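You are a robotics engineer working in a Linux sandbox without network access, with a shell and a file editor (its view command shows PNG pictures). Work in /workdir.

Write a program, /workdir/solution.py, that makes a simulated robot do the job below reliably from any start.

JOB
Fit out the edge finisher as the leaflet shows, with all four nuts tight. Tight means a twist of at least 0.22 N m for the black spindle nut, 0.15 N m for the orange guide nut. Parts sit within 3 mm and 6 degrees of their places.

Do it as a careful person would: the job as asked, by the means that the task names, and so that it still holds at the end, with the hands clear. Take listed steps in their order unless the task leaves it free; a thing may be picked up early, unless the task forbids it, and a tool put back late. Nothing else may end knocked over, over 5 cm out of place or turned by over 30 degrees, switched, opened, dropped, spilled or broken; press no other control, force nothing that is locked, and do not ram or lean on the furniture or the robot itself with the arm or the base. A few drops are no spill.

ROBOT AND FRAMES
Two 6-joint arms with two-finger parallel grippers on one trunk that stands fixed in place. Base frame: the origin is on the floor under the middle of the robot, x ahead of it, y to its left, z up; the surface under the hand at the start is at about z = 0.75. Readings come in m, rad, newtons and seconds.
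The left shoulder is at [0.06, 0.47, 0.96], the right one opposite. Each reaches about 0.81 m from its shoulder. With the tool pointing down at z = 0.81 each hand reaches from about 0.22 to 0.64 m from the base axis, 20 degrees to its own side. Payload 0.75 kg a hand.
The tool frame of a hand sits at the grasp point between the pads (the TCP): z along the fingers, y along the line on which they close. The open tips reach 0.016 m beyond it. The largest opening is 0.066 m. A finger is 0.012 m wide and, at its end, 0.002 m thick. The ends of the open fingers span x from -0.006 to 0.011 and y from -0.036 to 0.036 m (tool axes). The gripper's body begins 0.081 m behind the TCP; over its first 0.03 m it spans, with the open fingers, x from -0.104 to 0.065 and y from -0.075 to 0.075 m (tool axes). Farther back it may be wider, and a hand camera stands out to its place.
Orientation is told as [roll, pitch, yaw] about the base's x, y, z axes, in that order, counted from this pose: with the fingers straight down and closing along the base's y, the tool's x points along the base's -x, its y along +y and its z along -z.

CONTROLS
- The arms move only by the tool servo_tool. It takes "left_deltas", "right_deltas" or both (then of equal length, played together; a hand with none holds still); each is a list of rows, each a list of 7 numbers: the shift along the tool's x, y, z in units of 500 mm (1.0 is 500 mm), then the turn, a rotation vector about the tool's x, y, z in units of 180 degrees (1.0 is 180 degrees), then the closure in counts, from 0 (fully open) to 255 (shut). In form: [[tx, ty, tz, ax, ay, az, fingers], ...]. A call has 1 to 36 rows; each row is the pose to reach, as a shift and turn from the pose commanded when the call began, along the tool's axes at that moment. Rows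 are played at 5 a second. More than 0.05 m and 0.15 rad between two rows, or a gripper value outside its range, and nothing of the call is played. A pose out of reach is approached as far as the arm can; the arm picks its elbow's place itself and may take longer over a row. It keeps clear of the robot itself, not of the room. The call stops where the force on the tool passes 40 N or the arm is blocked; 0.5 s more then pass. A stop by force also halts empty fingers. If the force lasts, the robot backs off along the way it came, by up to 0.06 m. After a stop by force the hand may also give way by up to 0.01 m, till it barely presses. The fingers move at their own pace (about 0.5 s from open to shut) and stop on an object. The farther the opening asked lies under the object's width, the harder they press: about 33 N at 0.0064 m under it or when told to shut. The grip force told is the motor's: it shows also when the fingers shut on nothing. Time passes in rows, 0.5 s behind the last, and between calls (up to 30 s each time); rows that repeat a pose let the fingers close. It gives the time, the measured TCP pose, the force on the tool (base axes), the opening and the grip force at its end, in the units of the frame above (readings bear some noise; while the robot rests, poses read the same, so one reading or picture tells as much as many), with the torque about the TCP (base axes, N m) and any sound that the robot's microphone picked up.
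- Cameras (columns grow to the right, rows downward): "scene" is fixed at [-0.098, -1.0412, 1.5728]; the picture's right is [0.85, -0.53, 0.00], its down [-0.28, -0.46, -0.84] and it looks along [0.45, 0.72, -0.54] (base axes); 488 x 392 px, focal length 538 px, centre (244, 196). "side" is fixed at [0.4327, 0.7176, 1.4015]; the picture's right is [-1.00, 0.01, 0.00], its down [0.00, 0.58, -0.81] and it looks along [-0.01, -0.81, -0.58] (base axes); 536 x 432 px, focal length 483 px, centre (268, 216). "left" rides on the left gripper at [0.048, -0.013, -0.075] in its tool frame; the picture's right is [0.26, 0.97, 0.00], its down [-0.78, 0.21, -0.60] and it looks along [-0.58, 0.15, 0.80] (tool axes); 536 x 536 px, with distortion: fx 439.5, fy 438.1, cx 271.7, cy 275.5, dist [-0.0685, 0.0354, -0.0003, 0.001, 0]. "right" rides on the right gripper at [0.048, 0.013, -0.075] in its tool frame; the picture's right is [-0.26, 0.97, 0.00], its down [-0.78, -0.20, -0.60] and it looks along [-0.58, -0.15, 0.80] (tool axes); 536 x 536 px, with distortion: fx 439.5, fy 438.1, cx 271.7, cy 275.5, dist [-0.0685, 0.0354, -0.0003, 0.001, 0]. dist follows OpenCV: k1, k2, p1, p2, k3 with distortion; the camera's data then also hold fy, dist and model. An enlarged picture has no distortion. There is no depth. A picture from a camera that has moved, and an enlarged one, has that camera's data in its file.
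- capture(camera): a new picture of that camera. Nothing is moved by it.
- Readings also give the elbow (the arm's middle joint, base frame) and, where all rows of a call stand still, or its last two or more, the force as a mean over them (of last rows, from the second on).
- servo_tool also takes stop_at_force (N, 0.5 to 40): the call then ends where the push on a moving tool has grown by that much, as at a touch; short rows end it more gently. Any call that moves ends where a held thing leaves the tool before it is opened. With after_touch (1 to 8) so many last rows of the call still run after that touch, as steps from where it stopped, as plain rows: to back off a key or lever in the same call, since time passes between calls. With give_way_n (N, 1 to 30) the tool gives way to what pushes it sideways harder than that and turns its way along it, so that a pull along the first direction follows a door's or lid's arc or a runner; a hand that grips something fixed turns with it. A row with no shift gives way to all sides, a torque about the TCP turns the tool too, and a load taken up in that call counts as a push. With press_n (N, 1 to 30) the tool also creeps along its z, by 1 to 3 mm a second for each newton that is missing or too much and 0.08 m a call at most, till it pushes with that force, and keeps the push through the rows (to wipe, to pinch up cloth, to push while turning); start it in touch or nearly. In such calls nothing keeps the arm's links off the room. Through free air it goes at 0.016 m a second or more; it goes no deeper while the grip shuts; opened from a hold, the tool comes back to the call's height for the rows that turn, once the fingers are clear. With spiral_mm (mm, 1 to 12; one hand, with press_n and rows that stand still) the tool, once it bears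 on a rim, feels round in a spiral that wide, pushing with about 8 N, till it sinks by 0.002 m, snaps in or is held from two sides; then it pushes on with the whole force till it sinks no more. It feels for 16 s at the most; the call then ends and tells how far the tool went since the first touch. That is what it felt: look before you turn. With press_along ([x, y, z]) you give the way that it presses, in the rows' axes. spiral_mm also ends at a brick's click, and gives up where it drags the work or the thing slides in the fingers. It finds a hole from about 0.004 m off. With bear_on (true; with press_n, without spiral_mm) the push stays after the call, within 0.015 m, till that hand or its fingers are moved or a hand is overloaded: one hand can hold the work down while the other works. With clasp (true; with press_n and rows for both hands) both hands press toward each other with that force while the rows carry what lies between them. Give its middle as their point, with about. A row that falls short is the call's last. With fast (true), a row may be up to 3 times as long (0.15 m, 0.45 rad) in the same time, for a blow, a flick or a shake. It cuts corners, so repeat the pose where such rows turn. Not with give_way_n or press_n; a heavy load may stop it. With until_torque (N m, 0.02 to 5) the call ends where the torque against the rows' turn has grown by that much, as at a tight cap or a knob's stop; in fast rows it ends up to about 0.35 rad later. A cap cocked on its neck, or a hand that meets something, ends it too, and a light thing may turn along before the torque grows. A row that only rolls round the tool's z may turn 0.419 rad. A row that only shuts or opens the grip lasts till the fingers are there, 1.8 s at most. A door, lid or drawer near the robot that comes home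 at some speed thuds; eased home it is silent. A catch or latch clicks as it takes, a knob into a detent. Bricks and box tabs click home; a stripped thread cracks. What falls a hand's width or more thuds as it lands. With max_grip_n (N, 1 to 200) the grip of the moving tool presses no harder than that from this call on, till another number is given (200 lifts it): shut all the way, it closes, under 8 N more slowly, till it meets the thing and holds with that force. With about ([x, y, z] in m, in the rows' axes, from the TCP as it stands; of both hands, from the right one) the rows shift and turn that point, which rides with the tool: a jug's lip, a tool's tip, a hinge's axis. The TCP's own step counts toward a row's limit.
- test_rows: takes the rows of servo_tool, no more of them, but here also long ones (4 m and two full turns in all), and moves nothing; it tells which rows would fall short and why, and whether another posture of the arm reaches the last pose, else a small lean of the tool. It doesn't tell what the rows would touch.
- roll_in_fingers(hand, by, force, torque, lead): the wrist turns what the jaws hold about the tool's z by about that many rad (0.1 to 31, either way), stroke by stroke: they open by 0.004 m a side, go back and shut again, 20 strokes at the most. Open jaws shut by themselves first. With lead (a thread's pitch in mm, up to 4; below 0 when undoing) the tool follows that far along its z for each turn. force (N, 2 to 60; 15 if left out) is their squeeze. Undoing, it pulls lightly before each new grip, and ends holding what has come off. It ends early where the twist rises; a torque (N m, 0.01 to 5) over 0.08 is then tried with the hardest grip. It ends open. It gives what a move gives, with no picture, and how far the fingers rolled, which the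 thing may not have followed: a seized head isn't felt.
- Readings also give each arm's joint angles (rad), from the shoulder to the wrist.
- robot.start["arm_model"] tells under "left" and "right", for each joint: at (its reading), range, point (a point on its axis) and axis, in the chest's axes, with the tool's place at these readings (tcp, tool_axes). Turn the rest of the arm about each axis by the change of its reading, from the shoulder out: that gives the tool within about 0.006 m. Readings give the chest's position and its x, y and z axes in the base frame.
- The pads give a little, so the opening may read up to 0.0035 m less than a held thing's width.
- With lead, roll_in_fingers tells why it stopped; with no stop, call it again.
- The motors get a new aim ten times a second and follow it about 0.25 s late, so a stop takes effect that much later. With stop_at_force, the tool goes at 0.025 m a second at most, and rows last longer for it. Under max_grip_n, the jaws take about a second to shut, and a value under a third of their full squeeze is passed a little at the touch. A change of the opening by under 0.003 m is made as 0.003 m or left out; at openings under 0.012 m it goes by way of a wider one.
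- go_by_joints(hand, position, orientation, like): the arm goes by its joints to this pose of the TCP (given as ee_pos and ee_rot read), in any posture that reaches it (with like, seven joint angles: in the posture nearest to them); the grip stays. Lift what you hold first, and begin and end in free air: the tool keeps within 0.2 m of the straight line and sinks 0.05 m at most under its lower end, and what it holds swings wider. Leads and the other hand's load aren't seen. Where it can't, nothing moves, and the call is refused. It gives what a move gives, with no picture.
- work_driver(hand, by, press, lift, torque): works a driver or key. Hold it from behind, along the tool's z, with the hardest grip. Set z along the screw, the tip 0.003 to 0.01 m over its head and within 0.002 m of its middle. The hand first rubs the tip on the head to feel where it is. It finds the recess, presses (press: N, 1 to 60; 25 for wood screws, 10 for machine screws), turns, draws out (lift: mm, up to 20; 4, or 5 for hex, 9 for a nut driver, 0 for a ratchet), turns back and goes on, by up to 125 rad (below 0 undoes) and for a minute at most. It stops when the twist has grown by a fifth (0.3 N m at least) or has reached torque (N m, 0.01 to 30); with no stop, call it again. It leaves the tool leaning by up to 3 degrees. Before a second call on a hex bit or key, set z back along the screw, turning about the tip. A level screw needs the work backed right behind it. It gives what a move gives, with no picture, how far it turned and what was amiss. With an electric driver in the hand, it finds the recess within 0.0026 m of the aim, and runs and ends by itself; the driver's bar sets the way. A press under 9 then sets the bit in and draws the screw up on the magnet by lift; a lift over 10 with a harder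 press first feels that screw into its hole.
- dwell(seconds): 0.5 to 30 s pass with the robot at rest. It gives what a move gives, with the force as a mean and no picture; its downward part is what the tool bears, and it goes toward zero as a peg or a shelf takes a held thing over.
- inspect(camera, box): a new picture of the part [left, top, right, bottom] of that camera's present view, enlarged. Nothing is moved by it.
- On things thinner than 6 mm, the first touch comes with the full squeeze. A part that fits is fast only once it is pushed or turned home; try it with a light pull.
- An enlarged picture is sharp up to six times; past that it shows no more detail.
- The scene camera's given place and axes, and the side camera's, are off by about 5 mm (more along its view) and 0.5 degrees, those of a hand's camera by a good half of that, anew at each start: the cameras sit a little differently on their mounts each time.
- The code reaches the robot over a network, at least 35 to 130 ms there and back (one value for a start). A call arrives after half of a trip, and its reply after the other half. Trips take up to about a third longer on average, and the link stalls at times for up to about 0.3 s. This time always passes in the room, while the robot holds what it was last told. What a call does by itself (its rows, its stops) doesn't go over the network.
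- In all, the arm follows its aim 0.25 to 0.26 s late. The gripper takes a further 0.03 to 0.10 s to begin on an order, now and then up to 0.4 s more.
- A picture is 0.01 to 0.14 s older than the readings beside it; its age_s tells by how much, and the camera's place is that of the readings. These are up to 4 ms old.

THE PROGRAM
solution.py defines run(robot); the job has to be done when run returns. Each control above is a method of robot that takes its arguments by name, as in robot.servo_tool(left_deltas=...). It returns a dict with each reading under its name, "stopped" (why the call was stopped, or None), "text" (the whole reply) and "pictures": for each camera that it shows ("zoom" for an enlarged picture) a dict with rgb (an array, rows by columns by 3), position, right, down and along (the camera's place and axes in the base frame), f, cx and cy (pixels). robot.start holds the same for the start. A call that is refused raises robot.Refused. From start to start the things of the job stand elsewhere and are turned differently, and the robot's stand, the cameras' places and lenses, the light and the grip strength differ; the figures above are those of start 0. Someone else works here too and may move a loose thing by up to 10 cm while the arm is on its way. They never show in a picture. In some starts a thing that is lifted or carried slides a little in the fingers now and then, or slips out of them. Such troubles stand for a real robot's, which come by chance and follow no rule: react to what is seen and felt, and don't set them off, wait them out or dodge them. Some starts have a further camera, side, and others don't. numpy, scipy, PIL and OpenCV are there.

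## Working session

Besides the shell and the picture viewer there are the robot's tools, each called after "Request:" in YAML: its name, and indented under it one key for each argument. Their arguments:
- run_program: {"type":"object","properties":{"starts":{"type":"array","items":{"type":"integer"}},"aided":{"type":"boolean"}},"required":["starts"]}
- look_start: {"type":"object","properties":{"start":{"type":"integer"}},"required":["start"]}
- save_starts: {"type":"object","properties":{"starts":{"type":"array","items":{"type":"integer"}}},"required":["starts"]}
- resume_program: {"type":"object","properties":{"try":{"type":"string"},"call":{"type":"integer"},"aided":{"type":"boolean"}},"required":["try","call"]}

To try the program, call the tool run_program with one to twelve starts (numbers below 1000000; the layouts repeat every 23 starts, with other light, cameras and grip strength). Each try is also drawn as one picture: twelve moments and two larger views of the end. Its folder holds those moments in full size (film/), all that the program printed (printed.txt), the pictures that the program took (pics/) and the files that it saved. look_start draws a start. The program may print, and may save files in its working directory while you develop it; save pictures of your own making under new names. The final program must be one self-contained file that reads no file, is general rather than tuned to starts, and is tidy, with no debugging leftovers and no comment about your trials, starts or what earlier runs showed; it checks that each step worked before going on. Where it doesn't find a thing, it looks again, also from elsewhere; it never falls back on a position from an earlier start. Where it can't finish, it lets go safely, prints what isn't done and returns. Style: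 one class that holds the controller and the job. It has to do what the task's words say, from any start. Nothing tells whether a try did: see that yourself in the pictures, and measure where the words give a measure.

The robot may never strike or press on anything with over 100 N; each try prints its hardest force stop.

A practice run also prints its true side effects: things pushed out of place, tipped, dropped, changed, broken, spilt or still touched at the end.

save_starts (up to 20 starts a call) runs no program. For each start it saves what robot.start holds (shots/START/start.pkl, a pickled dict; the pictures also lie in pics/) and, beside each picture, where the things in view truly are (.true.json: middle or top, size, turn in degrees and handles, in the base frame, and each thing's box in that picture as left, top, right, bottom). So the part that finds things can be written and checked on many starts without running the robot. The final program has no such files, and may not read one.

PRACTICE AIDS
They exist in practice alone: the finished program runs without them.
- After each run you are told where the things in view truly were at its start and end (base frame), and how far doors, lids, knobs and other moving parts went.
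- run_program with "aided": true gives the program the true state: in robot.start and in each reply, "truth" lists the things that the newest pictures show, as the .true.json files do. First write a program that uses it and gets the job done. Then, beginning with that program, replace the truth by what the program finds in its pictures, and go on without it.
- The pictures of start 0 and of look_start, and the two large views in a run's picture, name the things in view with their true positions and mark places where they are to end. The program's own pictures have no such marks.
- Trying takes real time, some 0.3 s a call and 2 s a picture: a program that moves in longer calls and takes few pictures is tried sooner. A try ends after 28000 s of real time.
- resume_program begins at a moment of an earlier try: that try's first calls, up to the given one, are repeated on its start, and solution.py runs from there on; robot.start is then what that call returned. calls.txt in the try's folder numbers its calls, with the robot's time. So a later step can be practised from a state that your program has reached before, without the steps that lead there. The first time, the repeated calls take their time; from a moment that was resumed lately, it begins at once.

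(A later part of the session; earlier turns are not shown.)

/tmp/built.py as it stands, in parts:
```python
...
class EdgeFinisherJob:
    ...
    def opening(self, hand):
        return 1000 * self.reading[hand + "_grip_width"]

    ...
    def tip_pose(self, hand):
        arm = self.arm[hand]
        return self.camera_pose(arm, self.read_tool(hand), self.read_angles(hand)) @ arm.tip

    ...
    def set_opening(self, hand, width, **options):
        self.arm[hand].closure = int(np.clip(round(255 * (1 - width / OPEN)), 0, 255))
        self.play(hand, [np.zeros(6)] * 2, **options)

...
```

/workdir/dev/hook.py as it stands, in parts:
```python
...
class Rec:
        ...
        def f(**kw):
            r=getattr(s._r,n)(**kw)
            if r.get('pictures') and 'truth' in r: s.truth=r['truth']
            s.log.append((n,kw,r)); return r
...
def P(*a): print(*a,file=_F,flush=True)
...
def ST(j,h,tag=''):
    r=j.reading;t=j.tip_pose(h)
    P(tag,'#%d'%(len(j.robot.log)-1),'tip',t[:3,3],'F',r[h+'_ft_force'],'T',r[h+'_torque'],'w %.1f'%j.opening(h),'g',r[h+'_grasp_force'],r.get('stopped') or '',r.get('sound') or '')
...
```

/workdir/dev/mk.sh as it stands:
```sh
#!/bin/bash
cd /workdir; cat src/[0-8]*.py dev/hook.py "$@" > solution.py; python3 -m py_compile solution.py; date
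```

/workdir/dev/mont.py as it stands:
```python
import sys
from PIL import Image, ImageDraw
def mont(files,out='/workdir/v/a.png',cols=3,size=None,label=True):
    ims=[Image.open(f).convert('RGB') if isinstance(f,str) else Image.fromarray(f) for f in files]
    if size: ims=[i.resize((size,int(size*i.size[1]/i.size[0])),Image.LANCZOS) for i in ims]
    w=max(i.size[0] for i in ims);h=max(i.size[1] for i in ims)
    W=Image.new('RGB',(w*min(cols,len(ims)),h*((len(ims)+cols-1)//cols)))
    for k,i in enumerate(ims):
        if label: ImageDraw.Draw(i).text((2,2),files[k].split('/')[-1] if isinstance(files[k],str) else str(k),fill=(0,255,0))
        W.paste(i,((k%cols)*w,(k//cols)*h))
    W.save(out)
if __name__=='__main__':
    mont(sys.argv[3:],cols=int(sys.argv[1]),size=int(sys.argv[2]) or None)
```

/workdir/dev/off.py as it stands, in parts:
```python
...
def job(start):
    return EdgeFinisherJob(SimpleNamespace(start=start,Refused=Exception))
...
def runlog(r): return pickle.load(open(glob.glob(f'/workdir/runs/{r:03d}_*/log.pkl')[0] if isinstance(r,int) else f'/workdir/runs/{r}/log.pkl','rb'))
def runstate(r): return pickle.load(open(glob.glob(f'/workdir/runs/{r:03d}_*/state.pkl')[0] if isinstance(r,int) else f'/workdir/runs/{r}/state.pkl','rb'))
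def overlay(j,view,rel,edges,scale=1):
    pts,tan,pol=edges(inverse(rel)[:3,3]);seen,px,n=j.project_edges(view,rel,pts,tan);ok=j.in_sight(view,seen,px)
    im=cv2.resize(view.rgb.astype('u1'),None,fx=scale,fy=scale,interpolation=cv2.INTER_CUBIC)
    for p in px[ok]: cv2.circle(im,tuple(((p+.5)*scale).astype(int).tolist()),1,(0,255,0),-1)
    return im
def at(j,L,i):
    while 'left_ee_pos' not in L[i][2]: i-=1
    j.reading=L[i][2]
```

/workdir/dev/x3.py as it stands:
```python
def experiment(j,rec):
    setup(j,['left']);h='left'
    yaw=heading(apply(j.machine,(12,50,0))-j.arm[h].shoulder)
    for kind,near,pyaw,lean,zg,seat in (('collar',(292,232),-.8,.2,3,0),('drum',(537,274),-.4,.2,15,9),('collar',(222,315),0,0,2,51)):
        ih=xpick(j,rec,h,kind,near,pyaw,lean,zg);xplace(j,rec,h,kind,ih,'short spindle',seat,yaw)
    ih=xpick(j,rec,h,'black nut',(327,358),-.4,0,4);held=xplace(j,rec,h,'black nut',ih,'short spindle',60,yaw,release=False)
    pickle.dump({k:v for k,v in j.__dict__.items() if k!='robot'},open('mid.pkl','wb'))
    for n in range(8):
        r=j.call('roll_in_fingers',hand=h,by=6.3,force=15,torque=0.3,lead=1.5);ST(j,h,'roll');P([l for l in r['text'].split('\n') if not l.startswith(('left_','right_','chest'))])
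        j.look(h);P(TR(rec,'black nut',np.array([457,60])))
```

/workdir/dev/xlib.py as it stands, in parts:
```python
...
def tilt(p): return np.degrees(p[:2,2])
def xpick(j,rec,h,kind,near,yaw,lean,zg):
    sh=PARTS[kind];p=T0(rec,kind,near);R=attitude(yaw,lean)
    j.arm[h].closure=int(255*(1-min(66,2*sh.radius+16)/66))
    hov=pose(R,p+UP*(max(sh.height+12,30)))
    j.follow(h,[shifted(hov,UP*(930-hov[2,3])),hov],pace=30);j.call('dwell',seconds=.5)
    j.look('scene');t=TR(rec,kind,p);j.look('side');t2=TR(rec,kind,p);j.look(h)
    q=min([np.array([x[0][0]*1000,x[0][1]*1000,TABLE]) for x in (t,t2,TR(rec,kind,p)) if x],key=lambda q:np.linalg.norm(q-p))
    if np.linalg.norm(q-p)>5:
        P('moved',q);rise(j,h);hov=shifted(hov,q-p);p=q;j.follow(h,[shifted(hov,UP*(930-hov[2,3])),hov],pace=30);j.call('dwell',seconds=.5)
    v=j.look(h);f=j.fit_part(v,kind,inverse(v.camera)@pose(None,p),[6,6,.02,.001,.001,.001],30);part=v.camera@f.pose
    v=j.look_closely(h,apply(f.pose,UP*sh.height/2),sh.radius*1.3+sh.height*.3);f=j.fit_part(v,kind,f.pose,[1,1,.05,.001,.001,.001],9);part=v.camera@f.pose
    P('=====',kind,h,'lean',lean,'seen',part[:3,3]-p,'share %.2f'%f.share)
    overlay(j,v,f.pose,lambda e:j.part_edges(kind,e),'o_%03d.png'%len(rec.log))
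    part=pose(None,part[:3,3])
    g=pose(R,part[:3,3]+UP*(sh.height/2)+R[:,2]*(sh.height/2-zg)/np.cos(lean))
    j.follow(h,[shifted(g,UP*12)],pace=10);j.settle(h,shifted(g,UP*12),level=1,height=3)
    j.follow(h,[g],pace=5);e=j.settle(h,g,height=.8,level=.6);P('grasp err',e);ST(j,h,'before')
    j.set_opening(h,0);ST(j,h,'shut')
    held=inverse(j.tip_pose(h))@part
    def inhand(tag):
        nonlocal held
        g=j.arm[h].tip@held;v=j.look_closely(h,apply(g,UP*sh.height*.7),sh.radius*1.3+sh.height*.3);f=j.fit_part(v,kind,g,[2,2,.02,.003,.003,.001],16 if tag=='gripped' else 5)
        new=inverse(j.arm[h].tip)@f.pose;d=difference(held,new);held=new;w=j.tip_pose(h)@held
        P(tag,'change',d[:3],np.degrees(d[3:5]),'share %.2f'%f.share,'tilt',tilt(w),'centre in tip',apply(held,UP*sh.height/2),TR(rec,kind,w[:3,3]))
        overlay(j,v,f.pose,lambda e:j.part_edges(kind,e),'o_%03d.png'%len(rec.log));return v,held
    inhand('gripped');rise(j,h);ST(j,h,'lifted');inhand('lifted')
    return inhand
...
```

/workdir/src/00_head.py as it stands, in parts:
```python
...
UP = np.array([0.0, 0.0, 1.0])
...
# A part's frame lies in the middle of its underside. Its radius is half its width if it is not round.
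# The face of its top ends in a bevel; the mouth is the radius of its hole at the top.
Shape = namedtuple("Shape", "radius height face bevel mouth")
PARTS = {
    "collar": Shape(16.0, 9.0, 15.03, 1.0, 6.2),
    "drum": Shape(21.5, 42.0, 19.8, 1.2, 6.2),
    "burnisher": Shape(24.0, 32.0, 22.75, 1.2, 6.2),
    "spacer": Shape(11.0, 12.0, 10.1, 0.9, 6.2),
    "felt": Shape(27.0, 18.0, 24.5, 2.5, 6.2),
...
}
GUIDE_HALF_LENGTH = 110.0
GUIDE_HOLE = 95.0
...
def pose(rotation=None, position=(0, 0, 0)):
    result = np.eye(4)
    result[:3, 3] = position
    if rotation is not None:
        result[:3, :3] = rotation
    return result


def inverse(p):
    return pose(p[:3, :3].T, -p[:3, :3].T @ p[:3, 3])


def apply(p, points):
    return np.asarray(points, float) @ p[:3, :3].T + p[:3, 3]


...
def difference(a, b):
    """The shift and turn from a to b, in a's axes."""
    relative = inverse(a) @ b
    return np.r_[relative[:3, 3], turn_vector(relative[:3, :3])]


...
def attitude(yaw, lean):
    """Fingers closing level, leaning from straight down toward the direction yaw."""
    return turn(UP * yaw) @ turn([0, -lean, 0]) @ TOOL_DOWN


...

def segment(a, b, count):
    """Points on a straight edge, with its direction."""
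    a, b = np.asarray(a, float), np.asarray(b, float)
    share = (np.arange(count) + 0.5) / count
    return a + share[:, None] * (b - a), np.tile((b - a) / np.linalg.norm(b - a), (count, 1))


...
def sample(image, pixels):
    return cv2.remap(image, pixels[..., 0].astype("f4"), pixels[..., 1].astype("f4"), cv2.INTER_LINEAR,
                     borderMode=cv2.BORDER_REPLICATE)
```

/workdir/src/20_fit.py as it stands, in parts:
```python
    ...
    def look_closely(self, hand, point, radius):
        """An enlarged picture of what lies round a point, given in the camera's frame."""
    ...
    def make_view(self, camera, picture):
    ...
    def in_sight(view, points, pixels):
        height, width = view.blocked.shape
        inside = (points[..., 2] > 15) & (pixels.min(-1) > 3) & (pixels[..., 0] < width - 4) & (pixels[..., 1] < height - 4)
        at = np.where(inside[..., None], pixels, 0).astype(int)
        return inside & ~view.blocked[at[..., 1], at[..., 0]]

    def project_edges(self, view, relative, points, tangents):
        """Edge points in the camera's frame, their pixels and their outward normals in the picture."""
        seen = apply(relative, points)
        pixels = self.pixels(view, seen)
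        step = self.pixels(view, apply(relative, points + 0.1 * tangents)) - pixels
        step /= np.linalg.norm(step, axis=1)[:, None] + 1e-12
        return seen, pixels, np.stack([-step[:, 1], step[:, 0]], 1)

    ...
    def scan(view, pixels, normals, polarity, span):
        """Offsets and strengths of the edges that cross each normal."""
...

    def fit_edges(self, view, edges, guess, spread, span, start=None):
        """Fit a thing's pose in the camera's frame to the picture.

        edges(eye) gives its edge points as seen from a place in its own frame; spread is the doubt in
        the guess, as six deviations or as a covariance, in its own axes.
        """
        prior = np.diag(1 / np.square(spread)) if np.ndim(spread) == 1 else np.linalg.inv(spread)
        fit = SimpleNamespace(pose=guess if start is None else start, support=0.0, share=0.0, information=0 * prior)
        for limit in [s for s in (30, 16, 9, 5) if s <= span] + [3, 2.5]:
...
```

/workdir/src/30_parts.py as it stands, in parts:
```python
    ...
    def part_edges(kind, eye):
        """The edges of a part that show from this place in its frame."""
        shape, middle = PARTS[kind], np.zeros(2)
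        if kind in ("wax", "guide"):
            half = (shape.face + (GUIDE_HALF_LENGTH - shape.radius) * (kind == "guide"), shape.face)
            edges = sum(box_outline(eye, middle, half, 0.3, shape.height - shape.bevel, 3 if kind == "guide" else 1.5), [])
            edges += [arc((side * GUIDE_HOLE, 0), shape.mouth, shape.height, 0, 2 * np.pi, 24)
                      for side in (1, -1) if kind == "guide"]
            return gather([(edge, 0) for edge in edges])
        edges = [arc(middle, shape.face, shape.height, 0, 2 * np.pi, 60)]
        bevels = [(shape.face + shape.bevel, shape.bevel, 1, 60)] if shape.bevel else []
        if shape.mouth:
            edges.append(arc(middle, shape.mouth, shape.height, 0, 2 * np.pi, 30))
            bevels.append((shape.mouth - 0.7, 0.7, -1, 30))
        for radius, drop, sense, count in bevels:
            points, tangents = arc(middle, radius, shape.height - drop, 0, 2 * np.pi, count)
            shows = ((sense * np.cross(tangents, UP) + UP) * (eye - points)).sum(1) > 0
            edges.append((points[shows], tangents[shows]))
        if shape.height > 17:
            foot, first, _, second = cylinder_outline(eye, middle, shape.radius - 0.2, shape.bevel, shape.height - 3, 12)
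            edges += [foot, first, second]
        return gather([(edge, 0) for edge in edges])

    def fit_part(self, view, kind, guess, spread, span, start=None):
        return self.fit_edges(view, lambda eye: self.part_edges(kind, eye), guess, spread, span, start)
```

```bash
cd /workdir; R=$(ls -d runs/* | tail -1); cut -c1-400 $R/o.txt | grep -v "^carry\|^lifted\|^before\|^shut"
```

```text
===== collar left lean 0.2 seen [-7.31 -0.51 -0.02] share 0.59
grasp err [-0.32  0.45  0.16]
gripped change [-1.19  0.75 -0.  ] [0.06 0.  ] share 0.16 tilt [ 0.   -0.06] centre in tip [-0.13 -0.8  -2.  ] ([0.292, 0.233, 0.755], 122.0, 0)
hover change [ 0.01  0.18 -0.01] [ 0.22 -0.07] share 0.57 tilt [-0.46 -0.22] centre in tip [ 0.87 -0.26 -2.17] ([0.458, 0.058, 0.888], 122.0, 1)
machine local [-0.12  0.31 -0.03] [-0.01 -0.    0.02] share 0.88 81
settled [ 0.57 -0.46  0.5 ]
over #65 tip [450.79  58.14 879.01] F [-3.2, 3.7, -2.1] T [-0.07, -0.13, 0.0] w 30.2 g 33.6  
   sink [ 0.57 -0.46 -9.5 ] [-0.13  0.89 -6.83] 5.5 [4.2, -3.0, 5.8]
   sink [-0.35  0.58 -8.13] [-0.9  -0.07 -2.  ] 6.7 [5.3, -6.1, 8.6]
   sink [-0.93  1.16 -7.38] [1.02 0.46 4.67] 2.2 [1.2, -1.9, 1.5]
   sink [-0.6   0.93 -7.5 ] [0.2  1.43 2.83] 0.0 [5.4, -4.3, 0.1]
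   sink [ 0.78 -0.94 -6.8 ] [-0.77  0.61 -1.83] 0.0 [6.7, -7.9, 0.4]
   sink [ 1.38 -2.23 -4.92] [-1.02 -1.05 -8.67] 0.0 [4.2, -3.2, 1.2]
   sink [ 1.5  -1.94 -1.08] [ 0.3  -0.69 -5.67] 4.7 [0.3, -1.2, 2.5]
sunk part [-0.7   0.93 67.11] tilt [ 0.35 -0.3 ] #72 tip [450.66  58.63 869.64] F [0.3, -1.2, 2.5] T [0.17, 0.17, -0.02] w 30.2 g 32.6  
entered change [-0.08  0.03  0.01] [-0.33 -0.19] share 0.26 tilt [0.16 0.03] centre in tip [ 0.97 -0.29 -2.2 ] ([0.458, 0.06, 0.873], 120.0, 5)
low part [-1.51  0.87  1.64] tilt [0.1  0.05] #74 tip [449.92  58.55 804.16] F [-2.3, 3.3, 6.9] T [0.12, 0.23, 0.01] w 30.2 g 32.5  
low change [-0.29  0.36 -0.  ] [0.28 0.12] share 0.29 tilt [ 0.22 -0.24] centre in tip [ 1.4  -0.26 -2.29] ([0.457, 0.06, 0.807], 120.0, 3)
open part [-1.96  1.65 -2.15] tilt [ 0.3  -0.32] #76 tip [449.77  58.96 800.37] F [2.4, -0.5, 13.4] T [0.11, 0.58, -0.15] w 42.0 g 0.0  
([0.458, 0.06, 0.806], 120.0, 0)
===== drum left lean 0.2 seen [-7.99 -1.62 -0.04] share 0.61
grasp err [ 0.04 -0.31 -0.25]
gripped change [-1.64 -0.04 -0.02] [0.25 0.64] share 0.46 tilt [ 0.64 -0.25] centre in tip [ 1.88 -0.04 -5.83] ([0.537, 0.273, 0.771], -158.0, 0)
hover change [ 0.01  0.02 -0.01] [0.01 0.01] share 0.49 tilt [ 0.17 -0.54] centre in tip [ 1.95 -0.05 -5.82] ([0.459, 0.058, 0.905], 178.0, 1)
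machine local [-0.43  0.4   0.09] [-0.01 -0.01  0.05] share 0.87 60
settled [0.03 0.02 0.07]
over #106 tip [452.42  56.17 892.62] F [-0.6, -0.4, -3.9] T [-0.07, -0.17, -0.01] w 40.2 g 32.6  
   sink [ 0.03  0.02 -9.93] [-1.42 -0.03 -4.33] 3.4 [8.0, -9.3, 0.2]
   sink [-0.62  0.78 -8.95] [ 0.58 -0.67  2.  ] 1.6 [-0.1, 0.3, -3.0]
   sink [-0.47  0.63 -9.17] [-1.02  0.88 -3.  ] 3.9 [7.5, -7.4, 1.1]
   sink [-0.32  0.48 -8.45] [-0.07  0.48 -2.17] 6.0 [8.1, -8.5, 1.5]
   sink [-0.3   0.46 -8.42] [ 0.7   1.26 -2.17] 8.2 [7.2, -9.8, 3.9]
   sink [-0.33  0.49 -8.47] [-0.18  0.29 -2.67] 10.9 [6.8, -7.9, 4.3]
sunk part [ 0.49 -0.55 75.51] tilt [-0.72  0.84] #112 tip [452.71  55.92 891.27] F [6.8, -7.9, 4.3] T [0.26, 0.19, 0.0] w 40.2 g 33.3  
Traceback (most recent call last):
  File "solution.py", line 778, in run
    try: experiment(job,rec)
         ~~~~~~~~~~^^^^^^^^^
  File "solution.py", line 862, in experiment
    ih=xpick(j,rec,h,kind,near,pyaw,lean,zg);xplace(j,rec,h,kind,ih,'short spindle',seat,yaw)
                                             ~~~~~~^^^^^^^^^^^^^^^^^^^^^^^^^^^^^^^^^^^^^^^^^^
  File "solution.py", line 852, in xplace
    left=j.sink(h,apply(j.machine,(x+off[0],y+off[1],H-7)),held[:3,3]);rep('sunk');assert left<3 or not release
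                                                                                          ^^^^^^^^^^^^^^^^^^^^^
AssertionError
```

```bash
cd /workdir; python3 - <<'EOF'
p='/workdir/src/20_fit.py';s=open(p).read()
s=s.replace('''    def fit_edges(self, view''','''    def seek(self, view, edges, guess, shifts, grain):
        """Score shifts of a thing, given in its own axes, by the contrast across its edges."""
        smooth = cv2.GaussianBlur(view.channels[..., 1:], (0, 0), grain)
        across, down = (cv2.Sobel(smooth, cv2.CV_32F, *order) * (grain / 4) for order in ((1, 0), (0, 1)))
        tensor = np.dstack([(across * across).sum(2), 2 * (across * down).sum(2), (down * down).sum(2)])
        points, tangents, _ = edges(inverse(guess)[:3, 3])
        seen, _, normals = self.project_edges(view, guess, points, tangents)
        seen = seen + (shifts @ guess[:3, :3].T)[:, None]
        pixels = self.pixels(view, seen)
        squares = np.stack([normals[:, 0] ** 2, normals[:, 0] * normals[:, 1], normals[:, 1] ** 2], 1)
        contrast = np.sqrt(np.maximum((sample(tensor, pixels) * squares).sum(2), 0))
        return np.where(self.in_sight(view, seen, pixels), contrast / (contrast + 12), 0.15).mean(1)

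    def fit_edges(self, view''')
open(p,'w').write(s)
p='/workdir/src/00_head.py';s=open(p).read()
s=s.replace('''def segment(''','''def lattice(extent, step):
    """Points that fill a box of these half sizes round the origin."""
    axes = [np.arange(-round(half / step), round(half / step) + 1) * step for half in extent]
    return np.stack(np.meshgrid(*axes, indexing="ij"), -1).reshape(-1, len(axes))


def segment(''')
open(p,'w').write(s)
p='/workdir/src/30_parts.py';s=open(p).read()
a=s.index("    def fit_part")
s=s[:a]+'''    def fit_part(self, view, kind, guess, spread, extent=None):
        """Fit a part to a picture, after a search within the given extent of its own axes."""
        def edges(eye):
            return self.part_edges(kind, eye)

        start = guess
        if extent is not None:
            scale = view.picture["f"] / guess[2, 3]
            step = max(1.5 / scale, np.prod([2 * half for half in extent if half]) ** (1 / np.count_nonzero(extent)) / 40)
            shifts = lattice(extent, step)
            start = guess @ pose(None, shifts[self.seek(view, edges, guess, shifts, 0.7 * step * scale).argmax()])
        return self.fit_edges(view, edges, guess, spread, 5, start)
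'''
open(p,'w').write(s)
p='/workdir/dev/xlib.py';s=open(p).read()
s=s.replace("[6,6,.02,.001,.001,.001],30","[6,6,.02,.001,.001,.001],(12,12,0)").replace("[1,1,.05,.001,.001,.001],9","[1,1,.05,.001,.001,.001],(1.5,1.5,0)")
s=s.replace("16 if tag=='gripped' else 5","(4,4,0) if tag=='gripped' else (1,1,0)")
open(p,'w').write(s)
EOF
cat > dev/t5.py <<'EOF'
from off import *
L=runlog(20);S=runstate(20);j=job(L[0][2]);j.__dict__.update(S);ims=[]
for i,(n,kw,r) in enumerate(L):
    if n=='inspect':
        at(j,L,i);z=j.make_view('left',r['pictures']['zoom']);w=j.opening('left')
        if w>45: continue
        k='collar' if w<35 else 'drum';R=attitude(0,.2).T;H=PARTS[k].height
        g=j.arm['left'].tip@pose(R,np.array([0,0,-2 if k=='collar' else -5.8])-R[:,2]*H/2)
        t=time.time();f=j.fit_part(z,k,g,[2,2,.02,.003,.003,.001],(4,4,0));f2=j.fit_part(z,k,f.pose,[2,2,2,.03,.03,.001])
        print(i,k,difference(g,f.pose)[:3],'%.2f'%f.share,difference(g,f2.pose)*[1,1,1,57,57,57],'%.2f'%f2.share,round(time.time()-t,2))
        im=overlay(j,z,f.pose,lambda e:j.part_edges(k,e));im[z.blocked,2]+=40;ims.append(im)
mont(ims,cols=5,size=380)
EOF
python3 dev/t5.py
```

```text
46 collar [-0.89 -0.26 -0.02] 0.59 [-0.14 -0.1  -0.82  0.31 -0.15 -0.  ] 0.64 0.19
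48 collar [-0.82 -0.3  -0.02] 0.64 [-0.05 -0.1  -0.86  0.27 -0.35 -0.  ] 0.67 0.14
49 collar [-0.82 -0.32 -0.01] 0.65 [-0.07 -0.11 -0.84  0.28 -0.31 -0.  ] 0.67 0.14
52 collar [-0.92 -0.23 -0.02] 0.57 [-0.18 -0.1  -0.79  0.4  -0.23 -0.  ] 0.59 0.15
73 collar [-0.95 -0.28  0.  ] 0.26 [-0.5  -0.22 -0.44 -0.06 -0.53  0.  ] 0.26 0.13
75 collar [-1.49 -0.23 -0.  ] 0.33 [-1.94 -0.28  0.43  0.02  0.97 -0.  ] 0.33 0.12
93 drum [-2.6  -0.08 -0.01] 0.46 [ 0.19 -0.45 -1.74 -0.51 -0.69  0.  ] 0.60 0.13
95 drum [-2.52 -0.24 -0.02] 0.46 [ 0.29 -0.61 -1.77 -0.69 -0.76  0.  ] 0.62 0.12
96 drum [-2.53 -0.2  -0.02] 0.46 [ 0.24 -0.64 -1.73 -0.72 -0.72  0.  ] 0.61 0.1
101 drum [-2.51 -0.05 -0.01] 0.45 [ 0.39 -0.31 -1.87 -0.35 -0.77 -0.  ] 0.61 0.13
```

View /workdir/v/a.png

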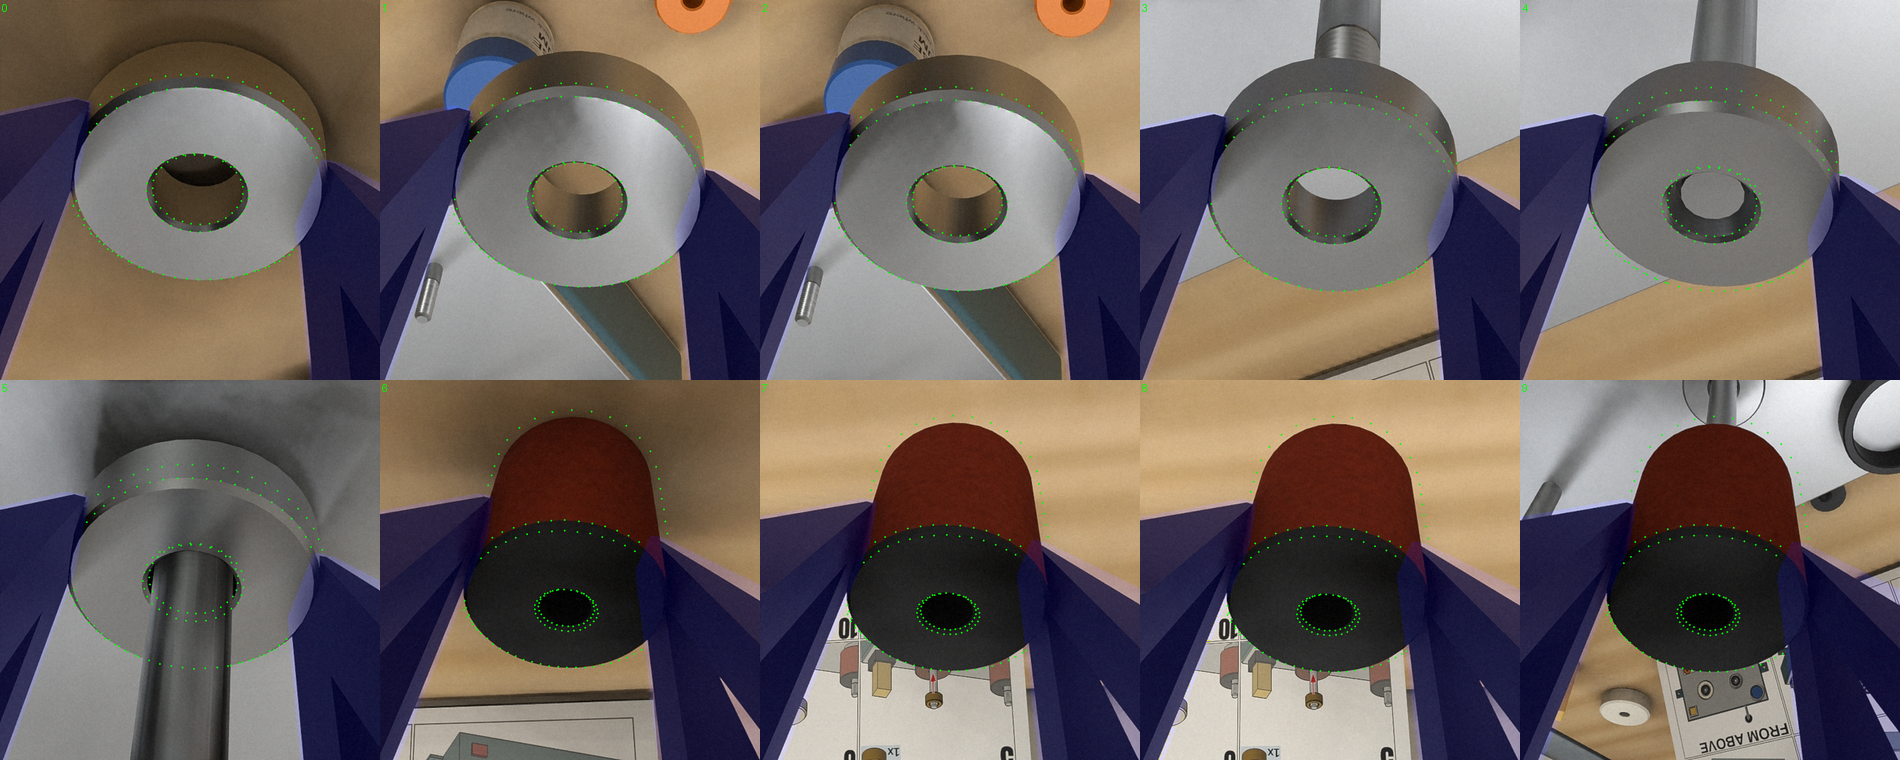

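```bash
cd /workdir; cat > dev/t6.py <<'EOF'
from off import *
ims=[]
for R in (13,14,18,20):
  L=runlog(R);S=runstate(R);j=job(L[0][2]);j.__dict__.update(S)
  for k,p in (('drum',(530,273)),('collar',(285,232))):
    for i,(n,kw,r) in enumerate(L):
        if n in('inspect','capture') and kw['camera']=='left':
            at(j,L,i);t=j.tip_pose('left')
            if np.linalg.norm(t[:2,3]-p)>60 or t[2,3]>860: continue
            z=j.make_view('left',list(r['pictures'].values())[0]);g=inverse(z.camera)@pose(None,(*p,750))
            best=None
            for dz in (-3,-1.5,0,1.5):
                f=j.fit_part(z,k,g@pose(None,(0,0,dz)),[20,20,.02,.0003,.0003,.001],(8,8,0));f=j.fit_part(z,k,f.pose,[5,5,5,.01,.01,.001])
                if best is None or f.support>best.support: best=f
            w=z.camera@best.pose
            print(R,i,k,n,'tipz %.0f w %.0f'%(t[2,3],j.opening('left')),w[:3,3],np.degrees(w[:2,2]),'%.2f'%best.share,np.array(j.reading['left_ft_force']))
            if k=='drum' and n=='inspect': ims.append(overlay(j,z,best.pose,lambda e:j.part_edges(k,e)))
mont(ims,cols=4)
EOF
python3 dev/t6.py
```

```text
13 75 drum capture tipz 854 w 66 [530.83 277.45 751.36] [-0.71  0.15] 0.70 [0.3 0.4 2.5]
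13 76 drum inspect tipz 854 w 66 [530.93 277.42 750.84] [-0.69  0.13] 0.61 [0.3 0.4 2.5]
13 79 drum capture tipz 810 w 66 [531.3  277.35 750.04] [-0.54  0.09] 0.66 [-6.6  2.9  1. ]
13 80 drum inspect tipz 810 w 66 [531.17 277.37 749.94] [-0.47  0.04] 0.58 [-6.6  2.9  1. ]
13 65 collar capture tipz 817 w 66 [287.58 233.43 749.44] [ 0.42 -0.13] 0.72 [ 0.4 -0.7  2.9]
13 66 collar inspect tipz 817 w 66 [287.32 233.51 750.25] [ 0.24 -0.16] 0.66 [ 0.4 -0.7  2.9]
13 69 collar capture tipz 810 w 66 [287.6  233.43 749.39] [0.39 0.05] 0.73 [-3.1  3.4  1.3]
13 70 collar inspect tipz 810 w 66 [287.6  233.32 749.8 ] [-0.33  0.06] 0.73 [-3.1  3.4  1.3]
13 185 collar capture tipz 826 w 66 [288.   233.54 750.61] [-0.07 -0.06] 0.65 [ 0.  -0.4  2.9]
13 186 collar inspect tipz 826 w 66 [277. 224. 747.] [-0. -0.] 0.00 [ 0.  -0.4  2.9]
13 189 collar capture tipz 812 w 66 [288.37 232.53 744.08] [ 0.05 -0.11] 0.60 [-4.3  3.2  1.2]
13 190 collar inspect tipz 812 w 66 [277. 224. 747.] [ 0. -0.] 0.00 [-4.3  3.2  1.2]
14 70 drum capture tipz 808 w 59 [529.18 272.45 749.27] [-0.58  0.25] 0.70 [ 0.6 -0.7  2.7]
14 86 drum capture tipz 764 w 40 [531.27 271.82 747.49] [-1.06  0.14] 0.70 [-2.3  1.  -0.4]
14 36 collar capture tipz 781 w 48 [285.32 231.3  749.17] [-0.14  0.06] 0.77 [ 0.9 -1.1  3.6]
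14 46 collar capture tipz 752 w 30 [284.46 231.77 749.15] [-0.21 -0.55] 0.82 [ 2.5 -2.9  1.1]
18 69 drum capture tipz 807 w 59 [529.49 272.71 749.66] [-0.72  0.11] 0.68 [ 0.4 -0.8  3.5]
18 77 drum capture tipz 764 w 40 [531.28 271.97 747.68] [-1.2   0.24] 0.67 [-6.   2.1  3.4]
18 36 collar capture tipz 782 w 48 [284.85 230.84 749.25] [ 0.27 -0.2 ] 0.73 [ 0.2 -0.8  3.5]
18 44 collar capture tipz 753 w 30 [284.13 230.16 749.34] [-0.44 -0.14] 0.81 [0.3 0.5 0.3]
20 83 drum capture tipz 806 w 59 [529.27 272.38 750.04] [-0.68  0.08] 0.69 [ 1.1 -0.4  2.2]
20 84 drum capture tipz 806 w 59 [529.28 272.39 750.08] [-0.67  0.05] 0.71 [ 1.1 -0.4  2.2]
20 85 drum inspect tipz 806 w 59 [529.14 272.36 750.03] [-0.6   0.09] 0.61 [ 1.1 -0.4  2.2]
20 93 drum inspect tipz 766 w 40 [530.96 271.32 748.25] [-1.14  0.76] 0.65 [ 5.3 -2.5 -0.7]
20 38 collar capture tipz 780 w 48 [284.91 231.24 749.3 ] [ 0.24 -0.31] 0.72 [0.1 0.5 3.7]
20 39 collar capture tipz 780 w 48 [284.89 231.33 749.39] [ 0.31 -0.27] 0.71 [0.1 0.5 3.7]
20 40 collar inspect tipz 780 w 48 [284.63 231.55 750.08] [ 0.17 -0.25] 0.59 [0.1 0.5 3.7]
20 46 collar inspect tipz 752 w 30 [284.07 232.66 749.72] [ 0.11 -0.15] 0.63 [-1.8  1.8  0.9]
```

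View /workdir/v/a.png

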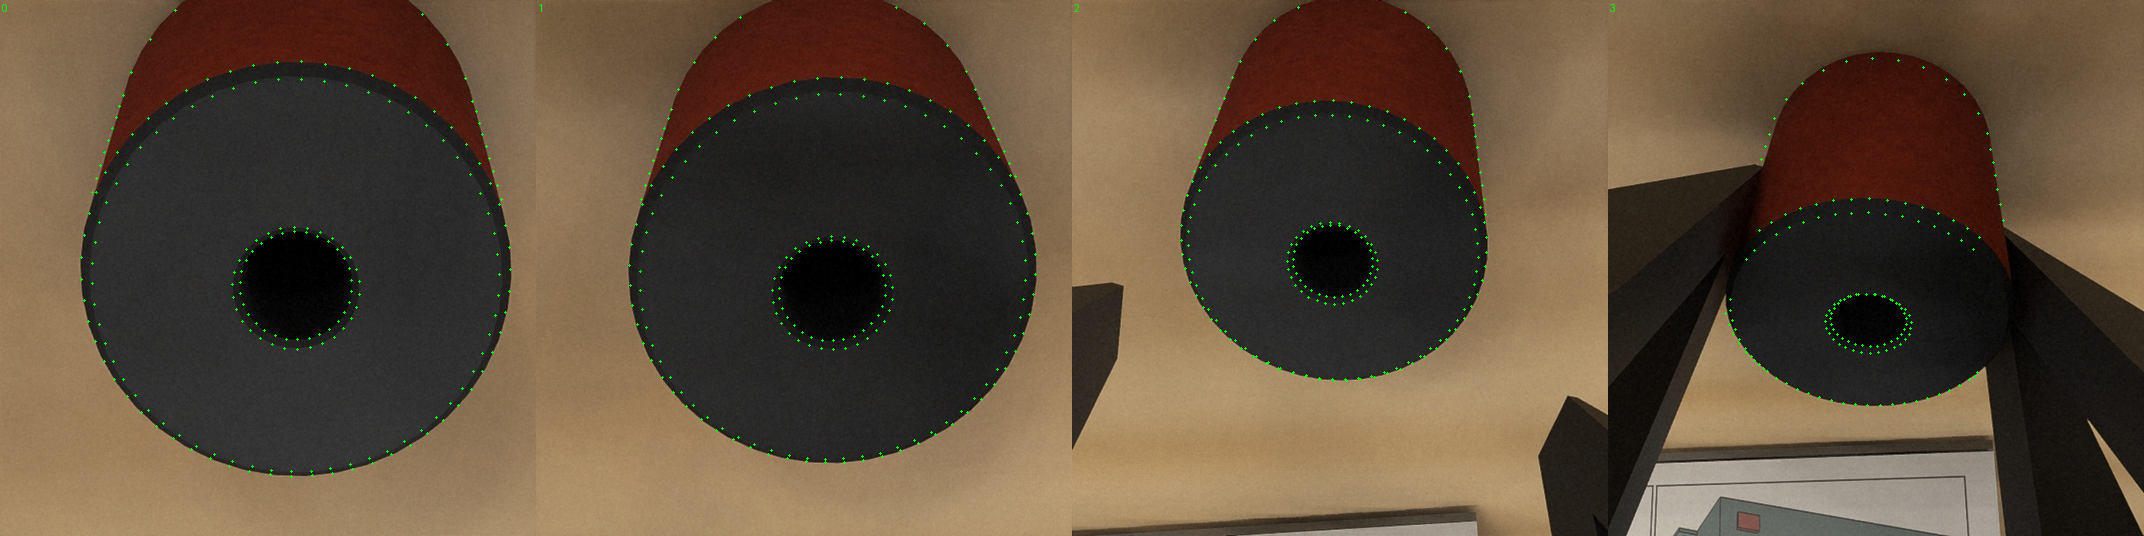

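```bash
cd /workdir; python3 - <<'EOF'
p='/workdir/src/00_head.py';s=open(p).read()
a=s.index("# The face of its top");b=s.index("GUIDE_HALF_LENGTH =")
s=s[:a]+'''# The face of its top ends in a bevel that drops to the rim; the mouth is the radius of its hole at the top.
Shape = namedtuple("Shape", "radius height face rim drop mouth")
PARTS = {
    "collar": Shape(16.0, 9.0, 15.03, 16.0, 1.0, 6.2),
    "drum": Shape(21.3, 42.0, 20.1, 21.0, 1.0, 6.2),
    "burnisher": Shape(24.0, 32.0, 22.75, 24.0, 1.2, 6.2),
    "spacer": Shape(11.0, 12.0, 10.1, 11.0, 0.9, 6.2),
    "felt": Shape(27.0, 18.0, 24.5, 27.0, 2.0, 6.2),
    "black nut": Shape(17.0, 16.0, 15.9, 0.0, 0.0, 5.9),
    "orange nut": Shape(12.5, 16.0, 11.45, 0.0, 0.0, 3.9),
    "jar": Shape(16.5, 40.0, 15.8, 16.8, 1.0, 0.0),
    "wax": Shape(10.0, 55.0, 9.55, 0.0, 0.5, 0.0),
    "guide": Shape(12.0, 12.0, 11.8, 0.0, 0.5, 4.0),
}
'''+s[b:]
open(p,'w').write(s)
p='/workdir/src/30_parts.py';s=open(p).read()
s=s.replace("shape.height - shape.bevel, 3","shape.height - shape.drop, 3").replace("[(shape.face + shape.bevel, shape.bevel, 1, 60)] if shape.bevel","[(shape.rim, shape.drop, 1, 60)] if shape.rim").replace("shape.radius - 0.2, shape.bevel, shape.height - 3","shape.radius, shape.drop, shape.height - 3")
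open(p,'w').write(s)
EOF
cat > dev/shape.py <<'EOF'
from off import *
import off
def tune(j,k,data,fields=('radius','face','rim','drop','mouth'),rounds=3,tilt=.002):
    # data: list of (view, relative pose)
    def score(upd=False):
        tot=0
        for d in data:
            f=j.fit_edges(d[0],lambda e:j.part_edges(k,e),d[2],[3,3,3,tilt,tilt,.02 if k in('wax','guide') else .001],3,d[1])
            pts,tan,pol=j.part_edges(k,inverse(f.pose)[:3,3]);seen,px,n=j.project_edges(d[0],f.pose,pts,tan);u=j.in_sight(d[0],seen,px)
            if u.sum()<8: continue
            o,s=j.scan(d[0],px[u],n[u],pol[u],4);tot+=(s*np.exp(-.5*(o/1.2)**2)).max(1).mean()
            if upd: d[1]=f.pose
        return tot/len(data)
    for d in data: d.append(d[1])
    best=score(True)
    for step in (.2,.1,.05)[:rounds]:
        for rep in range(2):
            for fl in fields:
                if not getattr(PARTS[k],fl): continue
                for sg in (1,-1):
                    while True:
                        old=PARTS[k];PARTS[k]=old._replace(**{fl:round(getattr(old,fl)+sg*step,2)});s=score()
                        if s>best+1e-4: best=score(True)
                        else: PARTS[k]=old;break
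    print(k,tuple(PARTS[k]),'%.3f'%best,'z',np.array([(d[0].camera@d[1])[2,3]-750 for d in data]))
EOF
cat > dev/t7.py <<'EOF'
from shape import *
for k,p,items in (('drum',(530,273),((13,76),(13,80),(20,85),(20,93))),('collar',(285,232),((13,66),(13,70),(20,40),(20,46)))):
    data=[]
    for R,i in items:
        L=runlog(R);S=runstate(R);j=job(L[0][2]);j.__dict__.update(S);at(j,L,i)
        z=j.make_view('left',L[i][2]['pictures']['zoom']);g=inverse(z.camera)@pose(None,(*p,750))
        f=j.fit_part(z,k,g,[20,20,.02,.0003,.0003,.001],(8,8,0));f=j.fit_part(z,k,f.pose,[5,5,5,.002,.002,.001]);data.append([z,f.pose])
    tune(j,k,data)
EOF
python3 dev/t7.py
```

```text
drum (21.05, 42.0, 20.05, 21.0, 1.2, 6.2) 0.498 z [ 1.04  0.25  0.28 -1.95]
collar (16.0, 9.0, 15.23, 16.0, 0.9, 6.3) 0.564 z [-1.58 -1.33 -1.26 -1.31]
```

```bash
cd /workdir; python3 - <<'EOF'
p='/workdir/src/00_head.py';s=open(p).read()
s=s.replace("Shape(21.3, 42.0, 20.1, 21.0, 1.0, 6.2)","Shape(21.1, 42.0, 20.05, 21.0, 1.2, 6.2)").replace("15.03, 16.0, 1.0, 6.2","15.1, 15.9, 0.9, 6.25")
open(p,'w').write(s)
p='/workdir/dev/xlib.py';s=open(p).read()
s=s.replace("""    j.set_opening(h,0);ST""","""    def free(tag):
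        g=inverse(j.tip_pose(h)@inverse(j.arm[h].tip))@part;v=j.look_closely(h,apply(g,UP*sh.height*.7),sh.radius*1.3+sh.height*.3)
        f=j.fit_part(v,kind,g,[3,3,3,.02,.02,.001],(3,3,2));w=v.camera@f.pose;P(tag,'free',w[:3,3]-part[:3,3],tilt(w),'%.2f'%f.share);return w
    free('open')
    j.set_opening(h,0);part=free('closed');ST""")
s=s.replace("(4,4,0) if tag=='gripped' else (1,1,0)","(1,1,0)")
open(p,'w').write(s)
EOF
dev/mk.sh dev/xlib.py dev/x3.py
```

```text
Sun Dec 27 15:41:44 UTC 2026
```

Request:
run_program:
  starts: [4]
  aided: true

```text
start 4: the program ran to its end; ended at 57 s after 44 calls; force stops 0; side effects: none; picture: runs/021_start4/film.png
truly, at the start (base frame, m): steel collar middle [0.292, 0.232, 0.754], turned 123.0 degrees; sanding drum middle [0.537, 0.274, 0.771], turned -158.0 degrees; steel collar middle [0.222, 0.315, 0.754], turned -121.0 degrees; steel collar middle [0.339, -0.15, 0.754], turned -97.0 degrees; grooved burnisher middle [0.336, 0.019, 0.766], turned 171.0 degrees; brass spacer middle [0.415, -0.317, 0.756], turned -12.0 degrees; felt buff middle [0.698, -0.209, 0.759], turned -83.0 degrees; steel collar middle [0.494, -0.183, 0.754], turned -91.0 degrees; strap guide middle [0.256, -0.13, 0.756], turned 92.0 degrees; beeswax stick middle [0.617, -0.217, 0.777], turned -55.0 degrees; little gum jar middle [0.344, 0.161, 0.77], turned 165.0 degrees; black spindle nut middle [0.327, 0.358, 0.758], turned 0.0 degrees; orange guide nut middle [0.355, 0.227, 0.758], turned -11.0 degrees; black spindle nut middle [0.336, -0.271, 0.758], turned 46.0 degrees; orange guide nut middle [0.309, -0.072, 0.758], turned 13.0 degrees; leaflet middle [0.736, 0.085, 0.883], turned -89.0 degrees
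truly, at the end (base frame, m): steel collar middle [0.292, 0.232, 0.754], turned 123.0 degrees; sanding drum middle [0.537, 0.274, 0.771], turned -158.0 degrees; steel collar middle [0.222, 0.315, 0.754], turned -121.0 degrees; steel collar middle [0.339, -0.15, 0.754], turned -97.0 degrees; grooved burnisher middle [0.336, 0.019, 0.766], turned 171.0 degrees; brass spacer middle [0.415, -0.317, 0.756], turned -12.0 degrees; felt buff middle [0.698, -0.209, 0.759], turned -83.0 degrees; steel collar middle [0.494, -0.183, 0.754], turned -91.0 degrees; strap guide middle [0.256, -0.13, 0.756], turned 92.0 degrees; beeswax stick middle [0.617, -0.217, 0.777], turned -55.0 degrees; little gum jar middle [0.344, 0.161, 0.77], turned 165.0 degrees; black spindle nut middle [0.327, 0.358, 0.758], turned 0.0 degrees; orange guide nut middle [0.355, 0.227, 0.758], turned -11.0 degrees; black spindle nut middle [0.336, -0.271, 0.758], turned 46.0 degrees; orange guide nut middle [0.309, -0.072, 0.758], turned 13.0 degrees; scrap tray middle [0.395, -0.433, 0.763], turned -90.0 degrees
```

```bash
cd /workdir; R=$(ls -d runs/* | tail -1); cut -c1-400 $R/o.txt | grep -v "^carry\|^lifted\|^gripped\|^grasp\|^over\|^settled"
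```

```text
===== collar left lean 0.2 seen [-7.49 -0.77 -0.39] share 0.77
before #43 tip [284.77 231.25 752.47] F [-1.8, 0.2, 3.2] T [0.17, 0.14, -0.04] w 48.0 g 0.1  
Traceback (most recent call last):
  File "solution.py", line 807, in run
    try: experiment(job,rec)
         ~~~~~~~~~~^^^^^^^^^
  File "solution.py", line 895, in experiment
    ih=xpick(j,rec,h,kind,near,pyaw,lean,zg);xplace(j,rec,h,kind,ih,'short spindle',seat,yaw)
  File "solution.py", line 857, in xpick
    free('open')
    ~~~~^^^^^^^^
  File "solution.py", line 856, in free
    f=j.fit_part(v,kind,g,[3,3,3,.02,.02,.001],(3,3,2));w=v.camera@f.pose;P(tag,'free',w[:3,3]-part[:3,3],tilt(w),'%.2f'%f.share);return w
  File "solution.py", line 789, in fit_part
    start = guess @ pose(None, shifts[self.seek(view, edges, guess, shifts, 0.7 * step * scale).argmax()])
                                      ~~~~~~~~~^^^^^^^^^^^^^^^^^^^^^^^^^^^^^^^^^^^^^^^^^^^^^^^^
  File "solution.py", line 505, in seek
    contrast = np.sqrt(np.maximum((sample(tensor, pixels) * squares).sum(2), 0))
                                   ~~~~~~^^^^^^^^^^^^^^^^
  File "solution.py", line 190, in sample
    return cv2.remap(image, pixels[..., 0].astype("f4"), pixels[..., 1].astype("f4"), cv2.INTER_LINEAR,
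           ~~~~~~~~~^^^^^^^^^^^^^^^^^^^^^^^^^^^^^^^^^^^^^^^^^^^^^^^^^^^^^^^^^^^^^^^^^^^^^^^^^^^^^^^^^^^
cv2.error: OpenCV(4.12.0) /io/opencv/modules/imgproc/src/imgwarp.cpp:1713: error: (-215:Assertion failed) dst.cols < SHRT_MAX && dst.rows < SHRT_MAX && src.cols < SHRT_MAX && src.rows < SHRT_MAX in function 'remap'
```

```bash
cd /workdir; python3 - <<'EOF'
p='/workdir/src/30_parts.py';s=open(p).read()
a=s.index("    def fit_part")
s=s[:a]+'''    def fit_part(self, view, kind, guess, spread, reach=0.0, depth=0.0):
        """Fit a part to a picture, after a search this far to its sides and along the line of sight."""
        def edges(eye):
            return self.part_edges(kind, eye)

        starts = [guess]
        if reach:
            scale = view.picture["f"] / guess[2, 3]
            step = max(1.5 / scale, reach / 18)
            eye = inverse(guess)[:3, 3] - UP * PARTS[kind].height
            starts = []
            for nearer in lattice([depth], 2.0):
                shifts = lattice((reach, reach, 0), step) + nearer * eye / np.linalg.norm(eye)
                starts.append(guess @ pose(None, shifts[self.seek(view, edges, guess, shifts, 0.7 * step * scale).argmax()]))
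        return max((self.fit_edges(view, edges, guess, spread, 5, start) for start in starts), key=lambda fit: fit.support)
'''
open(p,'w').write(s)
p='/workdir/dev/xlib.py';s=open(p).read()
s=s.replace("(12,12,0)","12").replace("(1.5,1.5,0)","1.5").replace("(3,3,2)","3,2").replace("(1,1,0)","1")
open(p,'w').write(s)
EOF
dev/mk.sh dev/xlib.py dev/x3.py
```

```text
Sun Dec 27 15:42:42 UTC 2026
```

Request:
run_program:
  starts: [4]
  aided: true

```text
start 4: the program ran to its end; ended at 290 s after 233 calls; force stops 0; side effects: none; picture: runs/022_start4/film.png
truly, at the start (base frame, m): steel collar middle [0.292, 0.232, 0.754], turned 123.0 degrees; sanding drum middle [0.537, 0.274, 0.771], turned -158.0 degrees; steel collar middle [0.222, 0.315, 0.754], turned -121.0 degrees; steel collar middle [0.339, -0.15, 0.754], turned -97.0 degrees; grooved burnisher middle [0.336, 0.019, 0.766], turned 171.0 degrees; brass spacer middle [0.415, -0.317, 0.756], turned -12.0 degrees; felt buff middle [0.698, -0.209, 0.759], turned -83.0 degrees; steel collar middle [0.494, -0.183, 0.754], turned -91.0 degrees; strap guide middle [0.256, -0.13, 0.756], turned 92.0 degrees; beeswax stick middle [0.617, -0.217, 0.777], turned -55.0 degrees; little gum jar middle [0.344, 0.161, 0.77], turned 165.0 degrees; black spindle nut middle [0.327, 0.358, 0.758], turned 0.0 degrees; orange guide nut middle [0.355, 0.227, 0.758], turned -11.0 degrees; black spindle nut middle [0.336, -0.271, 0.758], turned 46.0 degrees; orange guide nut middle [0.309, -0.072, 0.758], turned 13.0 degrees; leaflet middle [0.736, 0.085, 0.883], turned -89.0 degrees
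truly, at the end (base frame, m): sanding drum middle [0.457, 0.06, 0.832], turned 178.0 degrees; steel collar middle [0.457, 0.06, 0.857], turned -167.0 degrees; steel collar middle [0.339, -0.15, 0.754], turned -97.0 degrees; grooved burnisher middle [0.336, 0.019, 0.766], turned 171.0 degrees; brass spacer middle [0.415, -0.317, 0.756], turned -12.0 degrees; felt buff middle [0.698, -0.209, 0.759], turned -83.0 degrees; steel collar middle [0.494, -0.183, 0.754], turned -91.0 degrees; strap guide middle [0.256, -0.13, 0.756], turned 92.0 degrees; beeswax stick middle [0.617, -0.217, 0.777], turned -55.0 degrees; little gum jar middle [0.344, 0.161, 0.77], turned 165.0 degrees; black spindle nut middle [0.457, 0.06, 0.878], turned -180.0 degrees; orange guide nut middle [0.355, 0.227, 0.758], turned -11.0 degrees; black spindle nut middle [0.336, -0.271, 0.758], turned 46.0 degrees; orange guide nut middle [0.309, -0.072, 0.758], turned 13.0 degrees; leaflet middle [0.736, 0.085, 0.883], turned -89.0 degrees; scrap tray middle [0.395, -0.433, 0.763], turned -90.0 degrees
```

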